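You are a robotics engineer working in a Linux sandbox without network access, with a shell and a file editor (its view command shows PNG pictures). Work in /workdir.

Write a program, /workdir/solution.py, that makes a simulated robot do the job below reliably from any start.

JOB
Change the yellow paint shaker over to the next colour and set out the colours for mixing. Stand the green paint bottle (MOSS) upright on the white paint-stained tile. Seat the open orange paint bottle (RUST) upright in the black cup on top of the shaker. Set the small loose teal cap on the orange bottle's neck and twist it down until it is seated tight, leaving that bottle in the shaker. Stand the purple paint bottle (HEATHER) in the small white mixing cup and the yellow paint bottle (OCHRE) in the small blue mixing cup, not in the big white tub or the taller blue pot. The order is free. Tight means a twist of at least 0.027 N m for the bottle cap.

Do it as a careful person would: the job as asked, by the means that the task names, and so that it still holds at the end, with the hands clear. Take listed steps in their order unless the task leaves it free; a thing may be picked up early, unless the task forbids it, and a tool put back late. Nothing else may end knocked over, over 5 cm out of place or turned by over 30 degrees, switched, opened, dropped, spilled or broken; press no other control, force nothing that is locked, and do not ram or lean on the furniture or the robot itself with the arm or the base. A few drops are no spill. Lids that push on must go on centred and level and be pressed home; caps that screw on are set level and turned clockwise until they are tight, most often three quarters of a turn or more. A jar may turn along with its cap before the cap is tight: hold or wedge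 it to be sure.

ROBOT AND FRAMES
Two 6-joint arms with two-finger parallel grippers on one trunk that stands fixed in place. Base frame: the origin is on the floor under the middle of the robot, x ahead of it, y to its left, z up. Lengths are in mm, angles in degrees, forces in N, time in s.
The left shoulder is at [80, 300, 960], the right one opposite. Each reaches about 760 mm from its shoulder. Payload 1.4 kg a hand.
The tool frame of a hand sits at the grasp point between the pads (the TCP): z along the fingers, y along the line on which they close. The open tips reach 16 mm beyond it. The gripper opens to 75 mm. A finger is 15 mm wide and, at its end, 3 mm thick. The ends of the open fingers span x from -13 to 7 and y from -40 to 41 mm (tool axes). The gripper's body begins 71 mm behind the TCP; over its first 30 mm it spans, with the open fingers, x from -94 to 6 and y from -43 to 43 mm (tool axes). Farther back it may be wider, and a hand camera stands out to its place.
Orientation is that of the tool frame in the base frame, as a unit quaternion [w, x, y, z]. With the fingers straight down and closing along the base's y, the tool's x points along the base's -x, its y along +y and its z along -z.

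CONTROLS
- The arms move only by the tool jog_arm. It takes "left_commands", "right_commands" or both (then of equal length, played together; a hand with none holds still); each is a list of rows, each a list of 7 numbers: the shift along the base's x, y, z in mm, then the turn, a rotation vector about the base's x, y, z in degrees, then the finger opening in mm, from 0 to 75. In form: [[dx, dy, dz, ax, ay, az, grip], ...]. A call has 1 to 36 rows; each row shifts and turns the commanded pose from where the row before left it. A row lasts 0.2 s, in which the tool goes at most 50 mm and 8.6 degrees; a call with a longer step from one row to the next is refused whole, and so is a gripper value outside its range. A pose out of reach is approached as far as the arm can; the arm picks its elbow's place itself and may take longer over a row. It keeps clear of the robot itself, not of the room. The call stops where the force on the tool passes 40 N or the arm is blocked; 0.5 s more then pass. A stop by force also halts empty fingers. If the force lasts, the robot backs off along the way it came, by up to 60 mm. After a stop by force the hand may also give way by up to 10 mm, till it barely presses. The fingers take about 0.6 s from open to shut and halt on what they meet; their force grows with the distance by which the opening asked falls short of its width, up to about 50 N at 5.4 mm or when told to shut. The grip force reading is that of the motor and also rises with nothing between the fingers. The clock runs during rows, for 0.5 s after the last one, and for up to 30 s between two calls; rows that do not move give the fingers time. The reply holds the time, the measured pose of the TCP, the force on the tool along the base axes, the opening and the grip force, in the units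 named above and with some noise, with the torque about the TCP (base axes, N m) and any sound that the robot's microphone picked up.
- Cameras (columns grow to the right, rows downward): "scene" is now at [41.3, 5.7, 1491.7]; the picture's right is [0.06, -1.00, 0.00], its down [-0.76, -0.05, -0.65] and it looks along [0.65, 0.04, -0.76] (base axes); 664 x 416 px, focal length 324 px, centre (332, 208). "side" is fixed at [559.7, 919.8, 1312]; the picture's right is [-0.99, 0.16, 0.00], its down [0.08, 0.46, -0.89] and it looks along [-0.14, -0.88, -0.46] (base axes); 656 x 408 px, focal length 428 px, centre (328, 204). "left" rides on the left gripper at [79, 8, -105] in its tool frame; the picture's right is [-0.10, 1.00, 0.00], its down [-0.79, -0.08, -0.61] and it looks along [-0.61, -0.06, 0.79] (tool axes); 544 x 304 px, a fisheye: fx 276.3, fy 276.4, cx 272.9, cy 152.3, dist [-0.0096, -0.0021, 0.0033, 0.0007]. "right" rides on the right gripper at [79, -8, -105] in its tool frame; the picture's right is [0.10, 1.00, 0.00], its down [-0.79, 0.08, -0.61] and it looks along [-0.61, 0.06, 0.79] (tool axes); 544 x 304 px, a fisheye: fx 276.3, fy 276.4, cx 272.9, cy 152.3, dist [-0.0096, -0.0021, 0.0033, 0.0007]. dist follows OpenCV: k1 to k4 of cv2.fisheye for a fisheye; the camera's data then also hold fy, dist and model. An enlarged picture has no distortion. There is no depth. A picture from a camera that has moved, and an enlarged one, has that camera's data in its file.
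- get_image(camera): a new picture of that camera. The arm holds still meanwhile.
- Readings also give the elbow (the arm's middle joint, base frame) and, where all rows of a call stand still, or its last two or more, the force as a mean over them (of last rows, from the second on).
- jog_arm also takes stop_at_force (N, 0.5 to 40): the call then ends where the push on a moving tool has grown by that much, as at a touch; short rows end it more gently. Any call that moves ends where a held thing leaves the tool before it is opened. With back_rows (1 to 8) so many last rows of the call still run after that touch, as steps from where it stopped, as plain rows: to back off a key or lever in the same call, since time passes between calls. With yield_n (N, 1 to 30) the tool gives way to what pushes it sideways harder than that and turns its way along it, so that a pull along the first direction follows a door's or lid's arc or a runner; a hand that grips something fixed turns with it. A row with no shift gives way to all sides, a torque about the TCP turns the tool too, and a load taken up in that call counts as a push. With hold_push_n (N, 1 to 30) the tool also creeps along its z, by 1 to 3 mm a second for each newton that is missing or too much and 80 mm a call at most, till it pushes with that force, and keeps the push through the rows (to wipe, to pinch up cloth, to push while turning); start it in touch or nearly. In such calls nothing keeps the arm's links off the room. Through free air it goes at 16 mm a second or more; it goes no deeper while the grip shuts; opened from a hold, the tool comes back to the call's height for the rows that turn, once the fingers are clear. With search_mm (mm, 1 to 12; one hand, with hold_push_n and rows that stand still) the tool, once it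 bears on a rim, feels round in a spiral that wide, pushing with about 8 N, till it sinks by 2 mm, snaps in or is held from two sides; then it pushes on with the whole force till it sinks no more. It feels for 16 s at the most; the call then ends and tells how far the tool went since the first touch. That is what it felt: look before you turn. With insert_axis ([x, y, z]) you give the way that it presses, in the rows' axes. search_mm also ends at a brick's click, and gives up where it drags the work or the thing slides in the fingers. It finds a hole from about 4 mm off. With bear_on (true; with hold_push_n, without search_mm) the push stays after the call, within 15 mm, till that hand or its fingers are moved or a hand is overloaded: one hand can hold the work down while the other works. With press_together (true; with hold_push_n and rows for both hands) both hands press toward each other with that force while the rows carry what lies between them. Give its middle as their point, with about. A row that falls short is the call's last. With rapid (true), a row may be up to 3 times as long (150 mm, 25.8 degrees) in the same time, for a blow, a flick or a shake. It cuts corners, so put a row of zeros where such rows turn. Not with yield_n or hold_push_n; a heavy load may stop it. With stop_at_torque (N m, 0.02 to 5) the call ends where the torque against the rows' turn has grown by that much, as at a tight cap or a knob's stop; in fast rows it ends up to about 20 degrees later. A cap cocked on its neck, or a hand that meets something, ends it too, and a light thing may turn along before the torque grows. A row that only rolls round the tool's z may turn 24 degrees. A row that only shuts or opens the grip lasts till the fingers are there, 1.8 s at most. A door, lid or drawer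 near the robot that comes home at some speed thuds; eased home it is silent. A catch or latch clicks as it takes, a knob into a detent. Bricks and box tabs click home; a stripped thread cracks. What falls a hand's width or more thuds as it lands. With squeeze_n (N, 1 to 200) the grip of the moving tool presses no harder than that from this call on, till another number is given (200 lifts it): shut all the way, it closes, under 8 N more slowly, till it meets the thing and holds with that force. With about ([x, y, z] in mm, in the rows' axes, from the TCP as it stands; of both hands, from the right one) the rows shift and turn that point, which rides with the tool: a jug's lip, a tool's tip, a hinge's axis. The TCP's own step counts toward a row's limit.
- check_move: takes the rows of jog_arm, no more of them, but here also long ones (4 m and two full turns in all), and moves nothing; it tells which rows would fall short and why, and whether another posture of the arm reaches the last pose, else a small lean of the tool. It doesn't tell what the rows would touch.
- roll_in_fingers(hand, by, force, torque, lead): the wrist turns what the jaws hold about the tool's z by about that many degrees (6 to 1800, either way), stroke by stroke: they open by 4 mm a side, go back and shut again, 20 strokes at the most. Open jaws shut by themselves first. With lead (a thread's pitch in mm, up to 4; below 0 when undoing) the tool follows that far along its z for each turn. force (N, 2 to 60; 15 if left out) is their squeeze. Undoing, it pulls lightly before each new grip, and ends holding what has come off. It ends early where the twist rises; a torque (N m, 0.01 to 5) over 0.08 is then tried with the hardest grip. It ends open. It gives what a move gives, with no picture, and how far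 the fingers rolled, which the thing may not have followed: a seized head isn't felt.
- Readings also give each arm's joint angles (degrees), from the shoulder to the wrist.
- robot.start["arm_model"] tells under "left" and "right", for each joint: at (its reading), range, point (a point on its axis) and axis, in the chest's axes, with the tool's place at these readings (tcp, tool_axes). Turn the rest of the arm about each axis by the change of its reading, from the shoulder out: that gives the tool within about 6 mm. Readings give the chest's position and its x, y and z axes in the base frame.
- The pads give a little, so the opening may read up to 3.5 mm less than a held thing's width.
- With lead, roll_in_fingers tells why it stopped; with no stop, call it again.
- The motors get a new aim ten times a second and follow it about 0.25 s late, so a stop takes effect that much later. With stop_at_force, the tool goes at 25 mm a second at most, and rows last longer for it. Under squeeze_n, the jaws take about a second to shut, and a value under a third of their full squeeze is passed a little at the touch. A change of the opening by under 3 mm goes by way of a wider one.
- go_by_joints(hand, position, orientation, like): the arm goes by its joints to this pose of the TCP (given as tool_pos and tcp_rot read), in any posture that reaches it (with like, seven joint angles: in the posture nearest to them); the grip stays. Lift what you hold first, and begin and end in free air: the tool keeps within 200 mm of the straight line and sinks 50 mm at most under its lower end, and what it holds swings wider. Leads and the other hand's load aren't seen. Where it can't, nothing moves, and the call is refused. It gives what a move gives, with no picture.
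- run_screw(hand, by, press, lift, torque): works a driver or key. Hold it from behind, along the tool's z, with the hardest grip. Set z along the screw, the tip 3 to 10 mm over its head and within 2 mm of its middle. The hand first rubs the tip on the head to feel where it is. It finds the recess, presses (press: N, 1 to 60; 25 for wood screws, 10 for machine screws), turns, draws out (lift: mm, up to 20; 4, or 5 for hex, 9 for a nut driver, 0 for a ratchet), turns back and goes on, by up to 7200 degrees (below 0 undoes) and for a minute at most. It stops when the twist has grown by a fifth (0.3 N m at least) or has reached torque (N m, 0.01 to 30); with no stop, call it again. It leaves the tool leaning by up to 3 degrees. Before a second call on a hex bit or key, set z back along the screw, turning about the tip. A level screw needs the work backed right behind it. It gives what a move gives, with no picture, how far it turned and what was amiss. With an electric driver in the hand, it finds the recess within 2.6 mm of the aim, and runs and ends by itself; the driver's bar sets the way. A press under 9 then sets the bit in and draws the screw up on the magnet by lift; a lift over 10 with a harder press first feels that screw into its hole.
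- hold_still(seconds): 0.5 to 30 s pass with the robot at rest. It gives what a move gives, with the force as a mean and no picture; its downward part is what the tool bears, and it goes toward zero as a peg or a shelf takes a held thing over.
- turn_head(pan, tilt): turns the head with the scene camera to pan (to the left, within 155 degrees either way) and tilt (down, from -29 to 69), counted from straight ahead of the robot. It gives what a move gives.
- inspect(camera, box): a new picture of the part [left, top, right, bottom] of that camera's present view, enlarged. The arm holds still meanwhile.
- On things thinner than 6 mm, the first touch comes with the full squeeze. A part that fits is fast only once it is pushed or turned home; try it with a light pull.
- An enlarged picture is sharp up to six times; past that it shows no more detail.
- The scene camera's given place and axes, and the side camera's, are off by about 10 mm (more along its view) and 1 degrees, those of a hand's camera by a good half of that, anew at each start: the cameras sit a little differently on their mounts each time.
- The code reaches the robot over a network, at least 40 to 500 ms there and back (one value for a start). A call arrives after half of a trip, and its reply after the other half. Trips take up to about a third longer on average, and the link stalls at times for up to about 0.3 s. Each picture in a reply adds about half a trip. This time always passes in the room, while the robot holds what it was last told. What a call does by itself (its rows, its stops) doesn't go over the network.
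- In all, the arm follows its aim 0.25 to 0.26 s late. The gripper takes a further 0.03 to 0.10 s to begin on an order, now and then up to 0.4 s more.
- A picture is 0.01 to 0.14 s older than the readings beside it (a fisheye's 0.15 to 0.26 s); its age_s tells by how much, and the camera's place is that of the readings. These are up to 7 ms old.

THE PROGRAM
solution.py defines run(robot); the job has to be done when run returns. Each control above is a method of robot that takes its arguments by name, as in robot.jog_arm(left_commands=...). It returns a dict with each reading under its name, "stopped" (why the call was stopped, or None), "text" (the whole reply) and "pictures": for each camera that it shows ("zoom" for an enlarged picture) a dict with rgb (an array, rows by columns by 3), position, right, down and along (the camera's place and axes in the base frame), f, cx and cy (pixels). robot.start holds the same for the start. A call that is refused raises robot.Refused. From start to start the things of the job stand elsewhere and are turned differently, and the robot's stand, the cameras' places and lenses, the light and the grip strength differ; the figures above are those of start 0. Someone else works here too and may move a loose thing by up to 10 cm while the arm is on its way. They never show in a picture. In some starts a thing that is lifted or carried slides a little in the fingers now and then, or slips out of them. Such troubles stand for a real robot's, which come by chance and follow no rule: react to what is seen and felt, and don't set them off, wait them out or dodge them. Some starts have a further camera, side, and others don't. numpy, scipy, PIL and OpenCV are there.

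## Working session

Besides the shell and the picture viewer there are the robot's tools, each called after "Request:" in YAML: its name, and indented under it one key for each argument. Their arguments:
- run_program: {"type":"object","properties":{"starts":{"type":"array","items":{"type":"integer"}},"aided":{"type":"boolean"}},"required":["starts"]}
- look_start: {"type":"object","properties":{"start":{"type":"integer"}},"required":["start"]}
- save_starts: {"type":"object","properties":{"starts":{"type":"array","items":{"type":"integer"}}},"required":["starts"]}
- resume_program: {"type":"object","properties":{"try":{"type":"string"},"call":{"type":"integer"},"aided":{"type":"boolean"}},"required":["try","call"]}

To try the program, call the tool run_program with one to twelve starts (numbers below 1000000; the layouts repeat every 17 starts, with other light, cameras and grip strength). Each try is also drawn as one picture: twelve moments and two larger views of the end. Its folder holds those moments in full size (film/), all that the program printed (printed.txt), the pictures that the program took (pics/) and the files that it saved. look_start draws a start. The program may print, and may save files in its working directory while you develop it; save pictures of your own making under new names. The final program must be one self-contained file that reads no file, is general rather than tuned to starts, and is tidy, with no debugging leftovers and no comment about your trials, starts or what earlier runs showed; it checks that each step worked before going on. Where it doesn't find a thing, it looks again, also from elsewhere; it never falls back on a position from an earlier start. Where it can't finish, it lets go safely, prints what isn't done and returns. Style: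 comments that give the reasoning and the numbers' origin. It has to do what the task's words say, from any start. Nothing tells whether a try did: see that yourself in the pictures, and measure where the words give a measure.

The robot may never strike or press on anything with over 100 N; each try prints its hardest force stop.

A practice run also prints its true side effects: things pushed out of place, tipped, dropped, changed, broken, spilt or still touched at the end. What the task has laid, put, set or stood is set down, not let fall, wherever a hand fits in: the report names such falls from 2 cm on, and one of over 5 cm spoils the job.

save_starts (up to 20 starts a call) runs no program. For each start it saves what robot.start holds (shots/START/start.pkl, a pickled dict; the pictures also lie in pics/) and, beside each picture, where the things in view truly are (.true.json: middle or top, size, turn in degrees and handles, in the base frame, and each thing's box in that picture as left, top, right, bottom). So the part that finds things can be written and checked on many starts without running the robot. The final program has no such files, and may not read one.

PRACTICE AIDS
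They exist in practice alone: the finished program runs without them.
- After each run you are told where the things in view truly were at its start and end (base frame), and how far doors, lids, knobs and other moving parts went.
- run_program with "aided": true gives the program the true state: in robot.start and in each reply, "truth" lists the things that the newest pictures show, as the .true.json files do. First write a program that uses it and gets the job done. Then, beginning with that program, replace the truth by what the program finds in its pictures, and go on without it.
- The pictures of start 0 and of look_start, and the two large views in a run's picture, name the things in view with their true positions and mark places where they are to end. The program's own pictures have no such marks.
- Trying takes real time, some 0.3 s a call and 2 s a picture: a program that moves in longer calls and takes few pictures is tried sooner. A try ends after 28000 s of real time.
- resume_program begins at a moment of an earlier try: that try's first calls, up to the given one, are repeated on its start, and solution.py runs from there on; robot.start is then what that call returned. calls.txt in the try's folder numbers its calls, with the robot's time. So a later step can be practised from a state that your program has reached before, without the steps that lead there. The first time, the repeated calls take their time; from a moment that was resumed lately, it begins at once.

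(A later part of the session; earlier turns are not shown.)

```bash
cd /workdir && wc -l src/*.py && cat src/d_arm.py src/g_planner.py
```

```text
  112 src/a_geometry.py
  203 src/b_pictures.py
  307 src/c_shapes.py
  284 src/d_arm.py
   45 src/dev.py
  232 src/e_rig.py
  198 src/f_scene.py
  157 src/g_planner.py
  393 src/h_job.py
 1931 total

# ---------------------------------------------------------------- arms

class Arm:
    """One arm: its kinematics as read and as they truly are, and its motion."""

    JOINTS = [0, 1, 3, 4, 5, 6]  # the readings' third joint is a dummy
    # Measured by laying hand pictures over the grain map: the gears' play to
    # either side, and the wrist's sag when the hand sticks out level.
    PLAY = np.array([0.15, 0.04, 0.01, 0.02, 0.05, 0.03])
    WRIST_SAG = 0.6
    # Measured by moving single joints: how far each comes to rest behind its aim.
    TRAIL = np.array([0.22, 0.6, 0.36, 0.4, 0.28, 0.28])
    # How far the six joint zeros, the camera's mount and the shoulder's mount may be off.
    ERROR_SPREAD = np.r_[2, 1, 0.4, 2.5, 2.5, 2.5, 6, 6, 8, 0.5, 0.5, 0.5, 1, 1.5, 2, 0.3, 1, 0.1]

    # The hand's parts in tool axes, carved from its outlines in head pictures. A finger
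    # is a wedge, given from its inner face outward.
    TIP = 16
    FINGER = np.vstack([grid([6.5, -6.5], [0, 3], [TIP]), (6.5, 27, -48), grid([-94], [0, 27], [-52]),
                        grid([6.5, -94], [0, 27], [-68])])
    FINGERS = {1: Solid(FINGER), -1: Solid(FINGER * [1, -1, 1])}
    HAND = [Solid.box((-94, 6), (-43, 43), (-108, -62)), Solid.box((-76, -12), (-32, 32), (-200, -108)),
            Solid.box((-14, 70), (-14, 14), (-130, -114)), Solid.box((68, 103), (-24, 24), (-138, -104))]
    WRIST, FOREARM = Solid.box((-40, 40), (-40, 40), (-35, 110)), Solid.box((-260, 35), (-40, 40), (-70, 35))

    def __init__(self, rig, side):
        self.rig, self.side = rig, side
        self.outward = 1 if side == "left" else -1
        start = rig.robot.start
        model = start["arm_model"][side]
        at, self.limits, points, axes = (np.array(model[k], float)[self.JOINTS]
                                         for k in ("at", "range", "point", "axis"))
        # The links, each in its own axes; with all of them level the tool points down.
        points = np.vstack([points, model["tcp"]]) + start["chest position"]
        points[4] = points[5] = points[5] + axes[5] * ((points[4] - points[5]) @ axes[5])
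        self.shoulder = points[0]
        self.links = [r.T @ (b - a) for r, a, b in zip(self.link_axes(at), points, points[1:])]
        self.mount = np.linalg.inv(self.read_pose(at)) @ told_pose(start["pictures"][side])
        self.error, self.doubt = 0 * self.ERROR_SPREAD, np.diag(self.ERROR_SPREAD ** 2)
        self.angles, self.slack = at, np.zeros(6)
        self.note(start)
        self.aim, self.opening = self.angles.copy(), 75.0
        self.twist_stop = False  # whether the last move ended on a torque that was asked for
        self.load = self.grasp = None  # the thing held, and its pose in the tool frame

    # -- kinematics

    def link_axes(self, q):
        def about(axis, angle):
            return turn(np.multiply.outer(angle, np.eye(3)[axis]))

        q = np.moveaxis(np.asarray(q), -1, 0)
        swing = about(2, -self.outward * q[0])
        wrist = swing @ about(1, q[1] + q[2] + q[3] - 180)
        lean = wrist @ about(0, self.outward * (q[4] - 90))
        return [swing, swing @ about(1, q[1]), swing @ about(1, q[1] + q[2] - 90), wrist, lean,
                lean @ about(2, self.outward * q[5]) @ hand_axes(0, 0)]

    def link_poses(self, q):
        """Each link's axes at its far end; the last is the tool."""
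        place, poses = self.shoulder, []
        for axes, link in zip(self.link_axes(q), self.links):
            place = place + axes @ link
            poses.append(make_pose(place, axes))
        return poses

    def read_pose(self, q):
        """The tool pose that the robot would report at these joint angles."""
        return self.link_poses(q)[-1]

    def read_angles(self, pose):
        """The inverse of read_pose with the elbow up; NaN out of reach."""
        axes = pose[..., :3, :3]
        wrist = pose[..., :3, 3] - axes @ self.links[5] - self.shoulder
        swing = np.degrees(np.arctan2(wrist[..., 1], wrist[..., 0]))
        m = turn(np.multiply.outer(-swing, UP)) @ axes @ hand_axes(0, 0)
        pitch = np.arctan2(m[..., 0, 2], m[..., 2, 2])
        lean, roll = -np.arcsin(m[..., 1, 2]), np.arctan2(m[..., 1, 0], m[..., 1, 1])
        # In the arm's plane a vector is z + i x, so that a joint multiplies by exp(i angle).
        base, upper, fore, short = (link[2] + 1j * link[0] for link in self.links[:4])
        span = wrist[..., 2] + 1j * np.hypot(wrist[..., 0], wrist[..., 1]) - base - short * np.exp(1j * pitch)
        cosine = (abs(span) ** 2 - abs(upper) ** 2 - abs(fore) ** 2) / (2 * abs(upper * fore))
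        elbow = np.arccos(np.where(abs(cosine) <= 1, cosine, np.nan)) - np.angle(fore / upper)
        with np.errstate(invalid="ignore"):
            lift = np.angle(span / (upper + fore * np.exp(1j * elbow)))
        lift, elbow, pitch, lean, roll = np.degrees([lift, elbow, pitch, lean, roll])
        return np.stack([-self.outward * swing, lift, elbow + 90, pitch - lift - elbow + 90,
                         self.outward * lean + 90, self.outward * roll], -1)

    def sag(self, q):
        """The two wrist joints give under the hand's weight."""
        sag = np.zeros_like(q)
        pitch, lean = np.radians(180 - q[..., 1:4].sum(-1)), np.radians(q[..., 4] - 90)
        sag[..., 3] = self.WRIST_SAG * np.sin(pitch)
        sag[..., 4] = -self.WRIST_SAG * np.sin(lean) * np.cos(pitch)
        return sag

    def stand(self, error):
        return make_pose(self.shoulder) @ nudge(error[12:]) @ make_pose(-self.shoulder)

    def modelled_pose(self, q, error):
        return self.stand(error) @ self.read_pose(q + error[:6] + self.sag(q))

    def camera_mount(self, error):
        return shifted(turned_about(self.mount, self.mount[:3, 3], error[9:12]), error[6:9])

    def pose_at(self, q):
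        return self.modelled_pose(q, self.error)

    @property
    def pose(self):
        """Where the tool truly is."""
        return self.pose_at(self.angles + self.slack)

    @property
    def load_pose(self):
        return self.pose @ self.grasp

    def camera_pose(self, error):
        return self.modelled_pose(self.angles + self.slack, error) @ self.camera_mount(error)

    def learn(self, point, seen, noise):
        """A Kalman step on the errors: the hand's camera puts at `seen` what truly is at `point`."""
        local = seen_from(self.camera_pose(self.error), seen)
        slopes = np.array([transform(self.camera_pose(self.error + step), local) - seen
                           for step in 0.01 * np.eye(len(self.error))]).T / 0.01
        self.doubt[12:15, 12:15] += 0.4 ** 2 * np.eye(3)  # what the model lacks differs from place to place
        gain = self.doubt @ slopes.T @ np.linalg.inv(slopes @ self.doubt @ slopes.T + noise)
        self.error = self.error + gain @ (point - seen)
        self.doubt = self.doubt - gain @ slopes @ self.doubt

    def angles_for(self, pose):
        """The joint angles, play aside, that truly bring the tool to a pose."""
        q = self.read_angles(np.linalg.inv(self.stand(self.error)) @ pose) - self.error[:6]
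        return q - self.sag(q - self.sag(q))

    def parts(self, q=None, gap=None):
        """The fingers, hand, wrist and forearm, each with its true pose, as they stand or would."""
        q, gap = self.angles + self.slack if q is None else q, self.gap if gap is None else gap
        *_, forearm, wrist, _, tool = self.stand(self.error) @ self.link_poses(q + self.error[:6] + self.sag(q))
        return ([(finger, tool @ make_pose([0, side * gap / 2, 0])) for side, finger in self.FINGERS.items()]
                + [(solid, tool) for solid in self.HAND] + [(self.WRIST, wrist), (self.FOREARM, forearm)])

    def leeway(self, q):
        """Degrees to the nearest joint limit; a straight elbow counts as one."""
        straight = 90 - np.degrees(np.arctan2(self.links[2][0], self.links[2][2]))
        room = np.minimum(q - self.limits[:, 0], self.limits[:, 1] - q).min(-1)
        return np.nan_to_num(np.minimum(room, (q[..., 2] - straight - 12) / 1.5), nan=-99)

    # -- motion

    def note(self, reply):
        """Take in new readings. The angles come in tenths of a degree, too coarse
        at arm's length, so they are trimmed to agree with the tool's position."""
        q = np.array(reply[self.side + "_joint angles"], float)[self.JOINTS]
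        miss = reply[self.side + "_tool_pos"] - self.read_pose(q)[:3, 3]
        self.pass_through(q + np.linalg.pinv(self.jacobian(q)[:3], 0.03) @ miss)
        self.gap = reply[self.side + "_finger_gap"]
        self.force = np.array(reply[self.side + "_force"])

    def pass_through(self, q):
        """A link follows its motor only once the gear's play is taken up."""
        self.slack = np.clip(self.slack - (q - self.angles), -self.PLAY, self.PLAY)
        self.angles = q

    def jacobian(self, q):
        """The tool's shift and turn for a degree of each joint."""
        here, moved = self.read_pose(q), self.read_pose(q + 0.01 * np.eye(6))
        return np.c_[moved[:, :3, 3] - here[:3, 3], turn_vector(moved[:, :3, :3] @ here[:3, :3].T)].T / 0.01

    def send(self, aims, **options):
        """Play a list of joint aims, one to a row."""
        for k in range(0, len(aims), 36):
            poses = self.read_pose(np.vstack([self.aim, aims[k:k + 36]]))
            turns = turn_vector(poses[1:, :3, :3] @ poses[:-1, :3, :3].transpose(0, 2, 1))
            rows = np.c_[np.diff(poses[:, :3, 3], axis=0), turns, np.full(len(turns), self.opening)]
            reply = self.rig.call("jog_arm", **{self.side + "_commands": rows.tolist()}, **options)
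            self.aim = np.array(aims[k:k + 36][-1])
            self.twist_stop = "torque grew" in (reply["stopped"] or "")
            if reply["stopped"]:
                for arm in self.rig.arms:  # after a stop both arms are aimed at where they stand
                    arm.aim = arm.angles.copy()
                if self.twist_stop:
                    return
                raise Setback(f"the {self.side} arm {reply['stopped']}")
            if np.linalg.norm(poses[-1, :3, 3] - reply[self.side + "_tool_pos"]) > 22:  # friction leaves up to 14
                raise Setback(f"the {self.side} arm fell short")

    def rows_along(self, path, step):
        """Cut a path through joint angles into rows of `step` mm, slower at both ends."""
        path = np.array(path)
        fine = np.vstack([np.linspace(a, b, 20, endpoint=False) for a, b in zip(path, path[1:])] + [path[-1]])
        poses = self.read_pose(fine)
        shifts = np.linalg.norm(np.diff(poses[:, :3, 3], axis=0), axis=1)
        turns = np.linalg.norm(turn_vector(poses[1:, :3, :3] @ poses[:-1, :3, :3].transpose(0, 2, 1)), axis=1)
        rows = np.r_[0, np.cumsum(np.maximum(shifts / step, turns / 6.5) + 1e-9)]
        speed = np.ones(int(np.ceil(rows[-1])) + 2)
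        speed[0], speed[-2:] = 0.5, (0.7, 0.3)
        marks = np.cumsum(speed) / speed.sum() * rows[-1]
        return np.array([np.interp(marks, rows, joint) for joint in fine.T]).T

    def follow(self, path, step=30.0):
        self.play(self.rows_along([self.angles + self.slack, *path], step))

    def play(self, rows, **options):
        """Go through joint angles, one to a row, each joint aimed ahead by what it trails."""
        start = self.angles + self.slack
        lead = np.clip((self.aim - self.angles) / self.TRAIL, -1, 1)
        slack, aims = self.slack, []
        for row, move in zip(rows, np.diff(np.vstack([start, rows]), axis=0)):
            lead = np.clip(lead + move / 0.1, -1, 1)
            slack = np.clip(slack - move / 0.1 * self.PLAY, -self.PLAY, self.PLAY)
            aims.append(row - slack + lead * self.TRAIL)
        for row in rows[:-3]:
            self.pass_through(row)
        goal = rows[-1] - slack
        self.send(aims if options else [*aims, *self.eased(aims[-1], goal)], **options)
        if len(rows) >= 8 and not options:
            # The robot never tells its aim. Joints that keep ending to one side show where it is.
            self.aim += 0.15 * (np.abs(lead) == 1) * (self.angles - goal)

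    @staticmethod
    def eased(aim, goal):
        """Two last aims: a joint left straining against its friction would slip on later."""
        return [aim, goal + 0.3 * (aim - goal)]

    def line_to(self, goal, start=None):
        """Joint angles along the straight line to a pose."""
        start = self.pose if start is None else start
        shift = goal[:3, 3] - start[:3, 3]
        swing = turn_vector(goal[:3, :3] @ start[:3, :3].T)
        count = 2 + int(max(np.linalg.norm(shift) / 12, np.linalg.norm(swing) / 6))
        part = np.linspace(0, 1, count)[1:, None]
        return self.angles_for(make_pose(start[:3, 3] + part * shift, turn(part * swing) @ start[:3, :3]))

    def glide(self, goal, step=10.0):
        path = self.line_to(goal)
        if self.leeway(path).min() < 0.5:
            raise Setback(f"the {self.side} arm cannot reach along that line")
        self.follow(path, step)

    def settle(self, goal, within=(0.8, 1.2), tries=10):
        """Trim the tool's place until it is `within` (sideways, in height) of the goal.

        The joints stick and then jump by 0.1 to 0.4 degrees, so only those that have
        something to gain are moved, and one that stays stuck is urged more each time.
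        """
        urge = np.zeros(6)
        for k in range(tries + 1):
            pose = self.pose
            miss = np.r_[goal[:3, 3] - pose[:3, 3], turn_vector(goal[:3, :3] @ pose[:3, :3].T)]
            if np.hypot(*miss[:2]) < within[0] and abs(miss[2]) < within[1] and np.abs(miss[3:]).max() < 1.2:
                return True
            if k == tries:
                return False
            weight = 1 / np.array([within[0], within[0], within[1], 0.9, 0.9, 0.9])
            move = fewest_joints(self.jacobian(self.angles) * weight[:, None], miss * weight)
            way, before = np.sign(move), self.angles
            urge = np.where(urge * way > 0, urge, 0)
            slack = np.where(way == 0, self.slack, -way * self.PLAY)
            wanted = before + move + self.slack - slack
            aim = wanted + np.where(way == 0, 0.5 * (self.aim - before), 0.85 * way * self.TRAIL + urge)
            self.send([aim, *self.eased(aim, wanted)])
            urge = np.where(np.abs(self.angles - before) < 0.4 * np.abs(move), urge + 0.12 * way, urge)

    def set_jaws(self, opening, squeeze=200):
        self.opening = opening
        self.send([self.aim] * 2, squeeze_n=squeeze)


def fewest_joints(jacobian, miss):
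    """The joint moves that best remove a miss, when each joint moved adds its own scatter."""
    best, best_cost = None, np.inf
    for choice in range(1, 64):
        used = (choice >> np.arange(6)) % 2 == 1
        part = jacobian[:, used]
        move = np.zeros(6)
        move[used] = np.linalg.solve(part.T @ part + 0.05 * np.eye(used.sum()), part.T @ miss)
        cost = ((jacobian @ move - miss) ** 2).sum() + ((0.1 * part) ** 2).sum()
        if cost < best_cost:
            best, best_cost = move, cost
    return best



# ---------------------------------------------------------------- planning

BACK_OFF = 90  # a hand looks from so far back along its fingers, where it clears every bottle
JAW_ROOM = 15  # how much wider than a thing the jaws stand when they come and go


def backed(hand, by):
    return hand @ make_pose(-by * UP)


def grasp_for(grip, pitch):
    """A thing's pose in the tool frame, if it is upright in a hand of this pitch."""
    return np.linalg.inv(backed(make_pose(grip.height * UP, hand_axes(0, pitch)), Arm.TIP - grip.depth))


def pinch(room, ample):
    """A cost that grows from 0 to 3 as ample room runs out."""
    return 3 * np.clip(1 - np.asarray(room) / ample, 0, 1) ** 2


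class Planner:
    """Chooses grips, postures and routes for one arm that keep clear of all else."""

    # The front of the beam that carries the arms, measured in the side camera's picture.
    BEAM = grid([130, 175], np.arange(-450, 451, 15), [810, 842, 875])
    SPINS = make_pose(np.zeros(3), turn(np.outer(np.arange(0, 360, 10), UP)))
    FAR = 40.0  # gaps wider than this are not worked out

    def __init__(self, scene, arm, *ignored):
        self.scene, self.arm, self.eye = scene, arm, scene.rig.whole_scene.eye
        other, = (a for a in scene.rig.arms if a is not arm)
        self.points = np.vstack([
            scene.clutter, self.BEAM, arm.shoulder + grid([20, 55], [-40, 0, 40], np.arange(-40, 120, 20)),
            *(transform(thing.pose, thing.shape.cloud) for thing in scene.placed(*ignored)),
            *(transform(pose, solid.rim) for solid, pose in other.parts())])
        self.tree = KDTree(self.points)

    def room_for(self, shape, pose):
        """The gap between a shape and all but the bench."""
        return self.tree.query(transform(pose, shape.cloud), distance_upper_bound=self.FAR)[0].min(initial=self.FAR)

    def gaps(self, q, opening):
        """The gap round each part of the arm. Fingers may come to 1.5 mm above the bench."""
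        gaps = []
        for solid, pose in self.arm.parts(q, opening):
            near = self.points[self.tree.query_ball_point(transform(pose, solid.middle), solid.size + self.FAR)]
            low = transform(pose, solid.rim)[:, 2].min() - BENCH
            if solid in Arm.FINGERS.values():
                low = self.FAR * (low > 1.5)
            gaps.append(solid.distances(seen_from(pose, near)).min(initial=min(low, self.FAR)))
        return np.array(gaps)

    def cost(self, postures, opening, limit=np.inf):
        """What it costs in tight gaps to pass through these postures; infinite if one is under 3.5 mm."""
        gaps = self.FAR
        for q in postures:
            gaps = np.minimum(gaps, self.gaps(q, opening))
            if gaps.min() < 3.5 or pinch(gaps, 20).sum() >= limit:
                return np.inf
        return pinch(gaps, 20).sum()

    def best_stand(self, pose, grasp, opening, limit=np.inf):
        """Of the hand poses all round a thing's axis that hold it so, the cheapest: its cost and the pose."""
        arm, hands = self.arm, pose @ self.SPINS @ np.linalg.inv(grasp)
        stations = [backed(hands, back) for back in (0, 30, 60, BACK_OFF)] + [shifted(hands, z * UP) for z in (30, 65)]
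        postures = arm.angles_for(np.vstack(stations)).reshape(len(stations), -1, 6)
        leeway = arm.leeway(postures).min(0)
        # A straight wrist and level jaws are the most exact.
        costs = pinch(leeway, 15) + np.abs(postures[0, :, 4:] - [90, 0]).sum(1) / 200 + 4 * hands[:, 2, 1] ** 2
        best = limit, None
        for k in np.argsort(costs):
            if leeway[k] > 2.5 and costs[k] < best[0]:
                cost = costs[k] + self.cost(postures[:, k], opening, best[0] - costs[k])
                if cost < best[0]:  # the head should see past the hand, as a second witness
                    hidden = screened(transform(pose, around(20, 10)), self.eye, arm.parts(postures[4, k], opening))
                    best = min(best, (cost + 0.7 * hidden.mean(), hands[k]), key=first)
        return best

    def grasps(self, thing):
        """All ways to hold a thing, the handiest first: each a cost, a grip and a grasp."""
        options = []
        for (rank, grip), pitch in product(enumerate(thing.grips), np.arange(-75, 151, 7.5)):
            grasp = grasp_for(grip, pitch)
            shut = transform(grasp, thing.shape.cloud) - [0, grip.width / 2, 0]
            if Arm.FINGERS[1].distances(shut).min() > -0.5:
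                options.append((0.5 * rank ** 2 + abs(pitch - 37.5) / 30, grip, grasp))
        return sorted(options, key=first)

    def free_height(self, shape, pose):
        """How far above this pose a shape can move sideways: 15 mm clear of the bench and of any rim."""
        return next((z for z in range(0, 120, 4)
                     if min(height_of(shape, pose) + z, self.room_for(shape, shifted(pose, z * UP))) > 15), 120)

    def passage(self, end):
        """A test for the postures on the way to `end`: all gaps, the load's too, are 25 mm or as at the ends."""
        arm = self.arm

        def gaps(q):
            if arm.load is None:
                return self.gaps(q, arm.gap)
            shape, pose = arm.load.shape, arm.pose_at(q) @ arm.grasp
            return np.r_[self.gaps(q, arm.gap), self.room_for(shape, pose), height_of(shape, pose)]

        if arm.leeway(end) < 0.5:
            raise Setback(f"the {arm.side} arm cannot reach that far")
        needed = np.minimum(np.minimum(gaps(arm.angles + arm.slack), gaps(end)) - 3, 25)
        return lambda q: arm.leeway(q) > 0 and (gaps(q) >= needed).all()

    def travel(self, end):
        """Swing to these joint angles, with the shoulder lifted no more than the way needs."""
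        arm, is_clear = self.arm, self.passage(end)
        start, lift = arm.angles + arm.slack, -np.eye(6)[1]
        for rise, fall in sorted(product((0, 4, 8, 13, 20, 30), repeat=2), key=sum):
            path = [start, start + rise * lift, end + fall * lift, end]
            if all(map(is_clear, arm.rows_along(path, 15))):
                trace("travel", arm.side, rise, fall)
                for here, there in zip(path, path[1:]):
                    if np.abs(there - here).max() > 0.3:
                        arm.follow([there], 40 if arm.load is None else 18)
                return
        raise Setback(f"the {arm.side} arm finds no clear way")

    def low_road(self, end):
        """A path that keeps the load low and goes round things rather than over them, so that
        it would fall little and on nothing; None if the arm has no such path."""
        arm, is_clear, start = self.arm, self.passage(end), self.arm.angles + self.arm.slack
        here, there = arm.pose_at(np.array([start, end]))[:, :3, 3]
        roads = [(np.inf, None)]
        for bulge in (0, -40, 40, -80, 80):
            count = 3 + int(max(np.linalg.norm(there - here) + abs(bulge), 2 * np.abs(end - start).max()) / 15)
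            part = np.linspace(0, 1, count)[:, None]
            hands = arm.pose_at(start + part * (end - start))
            aside = bulge * np.sin(np.pi * part) * unit(np.cross(UP, there - here))
            hands[:, :3, 3] = here + part * (there - here) + aside
            level = np.array([height_of(arm.load.shape, hand @ arm.grasp) for hand in hands])
            heights = level.copy()
            for k in range(1, count - 1):
                heights[k] = next((z for z in range(16, 200, 10)
                                   if is_clear(arm.angles_for(shifted(hands[k], (z - level[k]) * UP)))), np.inf)
            if np.isfinite(heights).all() and (bulge == 0 or self.scene.well_inside(hands[1:-1, :3, 3]).all()):
                # It climbs one station early, and does not dip for fewer than four.
                heights[1:-1] = grey_closing(maximum_filter1d(heights, 3), 5)[1:-1]
                hands[:, 2, 3] += heights - level
                cost = np.linalg.norm(np.diff(hands[:, :3, 3], axis=0), axis=1) @ (heights[1:] + heights[:-1] + 50)
                roads.append((cost, arm.angles_for(hands)))
        return next(path for _, path in sorted(roads, key=first) if path is None
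                    or (arm.leeway(path[1:]).min() > 0.4 and all(map(is_clear, arm.rows_along(path, 8)))))

    def carry(self, end):
        path = self.low_road(end)
        trace("carry", None if path is None else np.array([(self.arm.pose_at(q) @ self.arm.grasp)[:3, 3] - BENCH * UP for q in path[::2]]).round().astype(int).tolist())
        if path is None:
            self.travel(end)
        else:
            self.arm.follow(path[1:], 14)
```

```bash
cd /workdir && head -c 29000 src/h_job.py
```

```text
# ---------------------------------------------------------------- moving things

class Mover:
    """Takes a thing from wherever it stands or lies and sets it down on its holder."""

    SQUEEZE = 15  # some fifty times a bottle's weight, and gentle on the open one

    def __init__(self, scene):
        self.scene, self.rig = scene, scene.rig

    def move(self, thing, holder):
        if any(other is not thing for other in self.scene.riders(holder)):
            raise Setback(f"something else is on the {holder.name}")
        if plan := self.plan(thing, thing.pose, holder.seat):
            self.pick_up(thing, *plan)
            self.put_on(plan[0], holder)
            return
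        # A fallen thing may lie so that no grip can turn it upright: it is laid better first.
        for spot in self.free_spots(thing)[:6]:
            for heading, tilt in [(0, 0), *product(range(0, 360, 45), [90])]:
                halt = shifted(resting(thing.shape, heading, tilt), spot)
                if self.plan(thing, halt, holder.seat) and (plan := self.plan(thing, thing.pose, halt)):
                    self.pick_up(thing, *plan)
                    self.carry_over(plan[0], halt)
                    self.set_down(plan[0], halt)
                    return
        raise Setback(f"no hand can take the {thing.name} from where it is to the {holder.name}")

    def plan(self, thing, source, target):
        """The handiest arm, grip, grasp and hand pose at the source for a move, or None."""
        least, best = np.inf, None
        for arm in self.rig.arms:
            planner = Planner(self.scene, arm, thing, *self.scene.riders(thing))
            for cost, grip, grasp in planner.grasps(thing):
                for pose in (target, source):
                    more, hand = planner.best_stand(pose, grasp, grip.width + JAW_ROOM, least - cost)
                    if hand is None:
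                        break
                    cost += more
                else:
                    least, best = cost, (arm, grip, grasp, hand)
        trace("plan", thing.name, least, best and (best[0].side, tuple(best[1]), round(180 - tilt_of(best[2])), round(np.degrees(np.arctan2(best[3][1, 2], best[3][0, 2])))))
        return best

    def free_spots(self, thing):
        """Bare places well inside the bench, first those where a wrist turns most freely."""
        planner = Planner(self.scene, self.rig.left, thing)
        spots = grid(np.arange(300, 600, 45), np.arange(-500, 600, 45), [BENCH])
        spots = spots[self.scene.well_inside(spots) & (planner.tree.query(spots)[0] > 55)]
        here = next((arm.pose for arm in self.rig.arms if arm.load is thing), thing.pose)[:3, 3]
        return sorted(spots, key=lambda spot: 2 * spot[0] + np.linalg.norm(spot - here))

    def pick_up(self, thing, arm, grip, grasp, hand):
        Planner(self.scene, arm).travel(arm.angles_for(backed(hand, BACK_OFF)))
        arm.set_jaws(grip.width + JAW_ROOM)
        # Someone may have moved it meanwhile, so it is looked at from afar and again from close by.
        for back in (25, 0):
            self.scene.must_see(thing, arm, with_head=back > 0)
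            hand = stood_like(hand @ grasp, thing.pose) @ np.linalg.inv(grasp)
            arm.glide(backed(hand, back or 1.5), 15 if back else 6)
        arm.settle(hand, (1.0, 1.2))
        arm.set_jaws(0, self.SQUEEZE)
        miss, source = seen_from(arm.pose, hand[:3, 3]), thing.pose
        trace("gripped", thing.name, miss, arm.gap)
        if abs(arm.gap + 1 - grip.width) > 3:  # the pads give by about 1 mm
            raise Setback(f"the jaws did not close on the {thing.name} as they should")
        for taken in (*self.scene.riders(thing), thing):
            taken.pose = None
        arm.load, arm.grasp = thing, shifted(grasp, miss * [1, 0, 1])  # the jaws centre it
        if self.check_load(arm) > 4:  # then it is held by a pad's very edge
            self.let_go(arm, source)
            raise Setback(f"the {thing.name} rolled away as the jaws closed")
        thing.set_down = False

    def check_load(self, arm):
        """See whether the load has slid or swung in the fingers. Returns by how far its foot has."""
        shape = arm.load.shape
        view = self.rig.hand_close_up(arm, transform(arm.load_pose, shape.middle), shape.size + 18)
        hand, was = arm.pose, arm.load_pose
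        evidence, pose = find_in_hand(shape, was, hand, view, self.scene.screens(arm.load))
        trace("in hand", arm.load.name, evidence, pose[:3, 3] - was[:3, 3], tilt_of(pose, was[:3, 2]), arm.gap)
        if arm.gap < 5 or evidence < 0.8:
            raise Setback(f"the {arm.load.name} is no longer properly in the hand")
        arm.grasp = np.linalg.inv(hand) @ pose
        return np.linalg.norm(pose[:3, 3] - was[:3, 3])

    def carry_over(self, arm, seat):
        """Lift the load straight out of whatever is round it, and bring it over a seat."""
        planner, shape = Planner(self.scene, arm), arm.load.shape
        _, hand = planner.best_stand(seat, arm.grasp, arm.gap + JAW_ROOM)
        if hand is None:
            raise Setback(f"the {arm.load.name} cannot be set there as it is held")
        if lift := planner.free_height(shape, arm.load_pose):
            arm.glide(shifted(arm.pose, lift * UP), 8)
        planner.carry(arm.angles_for(shifted(hand, planner.free_height(shape, seat) * UP)))

    def put_on(self, arm, holder):
        for _ in range(3):
            self.carry_over(arm, holder.seat)
            if self.scene.sees(holder, arm):
                return self.set_down(arm, holder.seat, holder)
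            self.look_past(arm, holder)
        raise Setback(f"the {holder.name} does not stay where it was")

    def look_past(self, arm, holder):
        """Find a holder that has been moved, drawing the loaded hand aside if it is in the way."""
        here = arm.angles + arm.slack
        for swing in (0, -20, 20):
            if swing:
                Planner(self.scene, arm).travel(here + [swing, -12, 0, 0, 0, 0])
            else:
                arm.follow([here + [0, -12, 0, 0, 0, 0]], 25)
            holder.pose = None
            self.scene.update(self.rig.survey())
            if holder.pose is not None:
                return
        raise Setback(f"the {holder.name} is gone")

    def set_down(self, arm, seat, holder=None):
        """Lower the load in stages and let it go just short of its seat: the shaker starts if its cup
        sinks by 2.5 mm. The cap stays above the thread, on which it would bear if a little off centre."""
        thing = arm.load
        last, tolerance = (2.5, 0.7) if holder is self.scene.orange else (1, 1.3)

        def come_to(height, within):
            goal = shifted(stood_like(arm.load_pose, seat), height * UP) @ np.linalg.inv(arm.grasp)
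            arm.glide(goal, 6 if height > 8 else 3)
            arm.settle(goal, within)
            trace("come to", height, arm.load_pose[:3, 3] - seat[:3, 3])

        if self.check_load(arm) > 6:
            self.carry_over(arm, seat)
        come_to(Planner(self.scene, arm).free_height(thing.shape, seat), (2, 4))
        for _ in range(3):
            come_to(last + 10, (1.5 * tolerance, 3))
            if self.check_load(arm) < 2:
                break
        if holder is not None:
            self.scene.must_see(holder, arm, with_head=False)
        come_to(last + 3, (tolerance, 1.5))
        come_to(last, (2 * tolerance, 1.5))
        thing.set_down = True
        self.let_go(arm, seat)

    def let_go(self, arm, pose=None):
        """Open the jaws and draw back along the fingers, as far as the arm can."""
        arm.set_jaws(min(75.0, max(arm.gap + JAW_ROOM, 30)))
        if arm.load is not None:
            arm.load.pose, arm.load = pose, None
        path = arm.line_to(backed(arm.pose, BACK_OFF))
        path = path[np.minimum.accumulate(arm.leeway(path)) > 0.5]
        if len(path):
            arm.follow(path, 12)

    def make_safe(self):
        """After a setback: set down what is still held, and take the hands off the work."""
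        for arm in self.rig.arms:
            with suppress(Setback):
                if arm.load is not None and arm.gap > 5:
                    self.put_aside(arm)
            with suppress(Setback):
                if not self.rig.at_rest(arm):
                    self.let_go(arm)

    def put_aside(self, arm):
        """Set the load on a bare place: upright if the hand can turn it so, else as it hangs."""
        planner, shape = Planner(self.scene, arm), arm.load.shape
        for tilt, spot in product((0, 90, tilt_of(arm.load_pose)), self.free_spots(arm.load)[:5]):
            for heading in range(0, 360, 45) if tilt else [0]:
                seat = shifted(resting(shape, heading, tilt), spot)
                if planner.best_stand(seat, arm.grasp, arm.gap + JAW_ROOM)[1] is not None:
                    self.carry_over(arm, seat)
                    goal = stood_like(arm.load_pose, seat) @ np.linalg.inv(arm.grasp)
                    arm.glide(shifted(goal, 2 * UP), 4)
                    return self.let_go(arm, seat)


# ---------------------------------------------------------------- twisting the cap

class Capper:
    """Screws the cap down with the left hand while the right holds the bottle in the shaker.

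    The shaker's cup is too shallow to keep the bottle from turning, and pressing on it starts
    the motor. The fingers are broad wedges, so two hands fit on the 7 cm bottle only with
    their tips, and from opposite sides.
    """

    # The right tips pass 2 mm over the cup's rim, with that hand's camera 13 mm over the bench.
    HOLD, HOLD_PITCH, HOLD_SQUEEZE = Grip(18, 4, 25), 75, 25
    TWIST, TWIST_PITCH, TWIST_SQUEEZE = Grip(61.3, 6.5, 17.3), 55, 25
    TWIST_OPENING = 24.0  # between strokes; any wider, a tip would touch the other hand
    SECTOR = 45  # the left hand keeps within so many degrees of opposite the right
    # Three times the 0.027 N m asked for, as the stop counts from whatever twist the closing
    # jaws have left. The thread bears 0.3 N m.
    TORQUE = 0.08
    BACK_OFF = 55

    def __init__(self, scene):
        self.scene, self.rig = scene, scene.rig
        self.tight = False

    def hand(self, grip, pitch, yaw):
        foot = make_pose(self.scene.orange.pose[:3, 3], turn([0, 0, yaw]))
        return foot @ np.linalg.inv(grasp_for(grip, pitch))

    def plan(self):
        """The right hand's yaw, and the yaws between which the left hand strokes."""
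        scene, rig = self.scene, self.rig

        def costs(arm, grip, pitch, yaws):
            planner, found = Planner(scene, arm, scene.orange, scene.cap, scene.shaker), {}
            for yaw in yaws:
                hand = self.hand(grip, pitch, yaw)
                postures = arm.angles_for(np.array([backed(hand, back) for back in (0, 25, self.BACK_OFF)]))
                found[yaw] = planner.cost(postures, 40) if arm.leeway(postures).min() > 6 else np.inf
            return found

        holds = costs(rig.right, self.HOLD, self.HOLD_PITCH, range(50, 125, 5))
        twists = costs(rig.left, self.TWIST, self.TWIST_PITCH, range(-180, 0, 5))
        options = []
        for yaw, cost in holds.items():
            sector = range(yaw - 180 + self.SECTOR, yaw - 181 - self.SECTOR, -5)
            for free, stroke in groupby(sector, lambda angle: twists[angle] < 1.5):
                stroke = list(stroke)
                if free and len(stroke) > 3 and np.isfinite(cost):
                    options.append((cost + 15 / len(stroke), yaw, stroke[0], stroke[-1]))
        if not options:
            raise Setback("both hands cannot get at the bottle in the shaker")
        trace("twist plan", min(options))
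        return min(options)[1:]

    def close_in(self, arm, hand, opening):
        """Bring open jaws round the bottle, sinking a little on the way so as to pass over the cup's rim."""
        Planner(self.scene, arm).travel(arm.angles_for(shifted(backed(hand(), self.BACK_OFF), 6 * UP)))
        arm.set_jaws(opening)
        for back in (22, 1.5):
            self.scene.must_see(self.scene.orange, arm, with_head=False)
            arm.glide(shifted(backed(hand(), back), 0.15 * back * UP), 6)
        arm.settle(hand(), (1.0, 1.2))

    def sweep(self, start, end, step, **options):
        """Swing the left hand round the bottle's axis. Returns the yaw at which it ends."""
        arm = self.rig.left
        yaws = np.linspace(start, end, 2 + int(abs(end - start) / step))[1:]
        arm.play([arm.angles_for(self.hand(self.TWIST, self.TWIST_PITCH, yaw)) for yaw in yaws], **options)
        return np.degrees(np.arctan2(arm.pose[1, 2], arm.pose[0, 2]))

    def strokes(self, start, end, most, **options):
        """Turn the cap by up to `most` degrees, from and back to `start` with open jaws.

        Returns how far it turned, and whether two strokes running were stopped by its twist.
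        """
        left, right = self.rig.arms
        turned, stops = 0.0, 0
        while stops < 2 and turned < most:
            left.settle(self.hand(self.TWIST, self.TWIST_PITCH, start), (1.0, 1.2), 6)
            left.set_jaws(0, self.TWIST_SQUEEZE)
            if abs(left.gap + 1 - self.TWIST.width) > 2.5 or abs(right.gap + 1 - self.HOLD.width) > 2.5:
                raise Setback("a hand has lost its hold on the cap or the bottle")
            yaw = self.sweep(start, end, 2.5, **options)
            turned += abs(yaw - start)
            stops = stops + 1 if left.twist_stop else 0
            trace("stroke", turned, stops, left.gap, right.gap, left.pose[:3, 3] - self.hand(self.TWIST, self.TWIST_PITCH, yaw)[:3, 3])
            left.set_jaws(self.TWIST_OPENING)
            self.sweep(yaw, start, 5)
        return turned, stops == 2

    def cap_gap(self):
        """How far the cap stands above its seat, seen side-on by the left hand."""
        scene, bottle = self.scene, self.scene.orange
        view = self.rig.hand_close_up(self.rig.left, transform(bottle.pose, 42 * UP), 42)
        _, body = fit_shape(bottle.shape, bottle.pose, [view], [2, 2, 2, 2, 2, 0], scene.screens(bottle))
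        seat = body @ make_pose(CAP_SEAT * UP)
        _, cap = fit_shape(CAP, shifted(seat, UP), [view], [0.1, 0.1, 3, 0, 0, 0], [(bottle.shape, body)])
        trace("cap gap", seen_from(seat, cap[:3, 3]), agreement(CAP, cap, [view]), agreement(bottle.shape, body, [view], scene.screens(bottle)), tilt_of(body))
        return seen_from(seat, cap[:3, 3])[2]

    def tighten(self):
        left, right = self.rig.arms
        yaw, start, end = self.plan()
        twisting = partial(self.hand, self.TWIST, self.TWIST_PITCH, start)
        self.close_in(right, partial(self.hand, self.HOLD, self.HOLD_PITCH, yaw), self.HOLD.width + 12)
        right.set_jaws(0, self.HOLD_SQUEEZE)
        self.close_in(left, twisting, self.TWIST_OPENING + 2)
        # The thread is one turn long; the rest is for a cap that spins a while before it catches.
        turned, stopped = self.strokes(start, end, 720, stop_at_torque=self.TORQUE)
        left.glide(backed(twisting(), 30), 8)
        # A cocked cap resists too, but stands nearly a pitch too high and has hardly turned.
        self.tight = stopped and self.cap_gap() < THREAD_PITCH * (0.8 if turned > 270 else 0.45)
        if stopped and not self.tight:
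            left.glide(twisting(), 6)
            self.sweep(start, end, 5)
            self.strokes(end, start, turned + 90)
        for arm in (left, right):
            arm.set_jaws(self.HOLD.width + 12 if arm is right else arm.opening)
            arm.glide(backed(arm.pose, self.BACK_OFF), 10)
        if not self.tight:
            raise Setback("the cap " + ("jammed before its seat" if stopped else "turns without getting tight"))
        print(f"The cap turned by {turned:.0f} degrees and then held against {self.TORQUE} N m.")


# ---------------------------------------------------------------- the job

Step = namedtuple("Step", "words things is_ready is_done do")


class Job:
    """Looks at the bench, does one step that is still open, and looks again, till none is left."""

    TRIES = 6  # for each step
    UPRIGHT = 6  # degrees

    def __init__(self, robot):
        self.rig = Rig(robot)
        scene = self.scene = Scene(self.rig)
        self.mover, self.capper = Mover(scene), Capper(scene)
        seat = self.placing("seat the orange bottle in the shaker", scene.orange, scene.shaker,
                            lambda: not scene.shaker.bears(scene.green))
        self.steps = [
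            self.placing("stand the green bottle on the tile", scene.green, scene.tile), seat,
            Step("set the cap on the orange bottle", (scene.cap, scene.orange), seat.is_done,
                 self.capped, partial(self.mover.move, scene.cap, scene.orange)),
            Step("twist the cap tight", (), lambda: seat.is_done() and self.capped(),
                 lambda: self.capper.tight and self.capped(), self.capper.tighten),
            self.placing("stand the purple bottle in the white cup", scene.purple, scene.white_cup),
            self.placing("stand the yellow bottle in the blue cup", scene.yellow, scene.blue_cup)]

    def placing(self, words, thing, holder, is_ready=lambda: True):
        return Step(words, (thing, holder), is_ready,
                    lambda: holder.bears(thing) and tilt_of(thing.pose) < self.UPRIGHT and thing.set_down,
                    partial(self.mover.move, thing, holder))

    def capped(self):
        return self.scene.orange.bears(self.scene.cap)

    def park(self):
        for arm in self.rig.arms:
            if not self.rig.at_rest(arm):
                try:
                    Planner(self.scene, arm).travel(self.rig.rest_angles(arm))
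                except Setback:
                    self.rig.swing_aside(arm)

    def look(self, survey):
        self.scene.update(survey)
        self.scene.map_clutter(survey)
        self.survey = survey

    def find(self, things):
        """Look from elsewhere for those of the things that the head has not found."""
        views = self.rig.further_views()
        while missing := [thing for thing in things if thing.pose is None]:
            view = next(views, None)
            if view is None:
                raise Setback(f"the {missing[0].name} is nowhere to be seen")
            for thing in missing:
                self.scene.seek(thing, [view])
        views.close()
        self.scene.map_clutter(self.survey)

    def work(self):
        for arm in self.rig.arms:
            self.rig.swing_aside(arm)
        self.look(self.rig.calibrate())
        tries = dict.fromkeys(self.steps, 0)
        while waiting := [step for step in self.steps
                          if not step.is_done() and step.is_ready() and tries[step] < self.TRIES]:
            # After two setbacks the other steps get their turn: they may clear the way.
            step = min(waiting, key=lambda step: tries[step] // 2)
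            tries[step] += 1
            trace("STEP", step.words)
            try:
                self.find(step.things)
                step.do()
            except Setback as setback:
                print(f"Setback while trying to {step.words}: {setback}.")
                trace("SETBACK", setback)
                self.mover.make_safe()
            self.park()
            self.look(self.rig.survey())
            self.capper.tight &= self.scene.cap.pose is None or self.scene.orange.pose is None or self.capped()


def run(robot):
    job = Job(robot)
    try:
        job.work()
    except Setback as setback:
        print(f"Cannot go on: {setback}.")
    left_over = [step.words for step in job.steps if not step.is_done()]
    print(f"Not done: {'; '.join(left_over)}." if left_over else "The job is done.")
```

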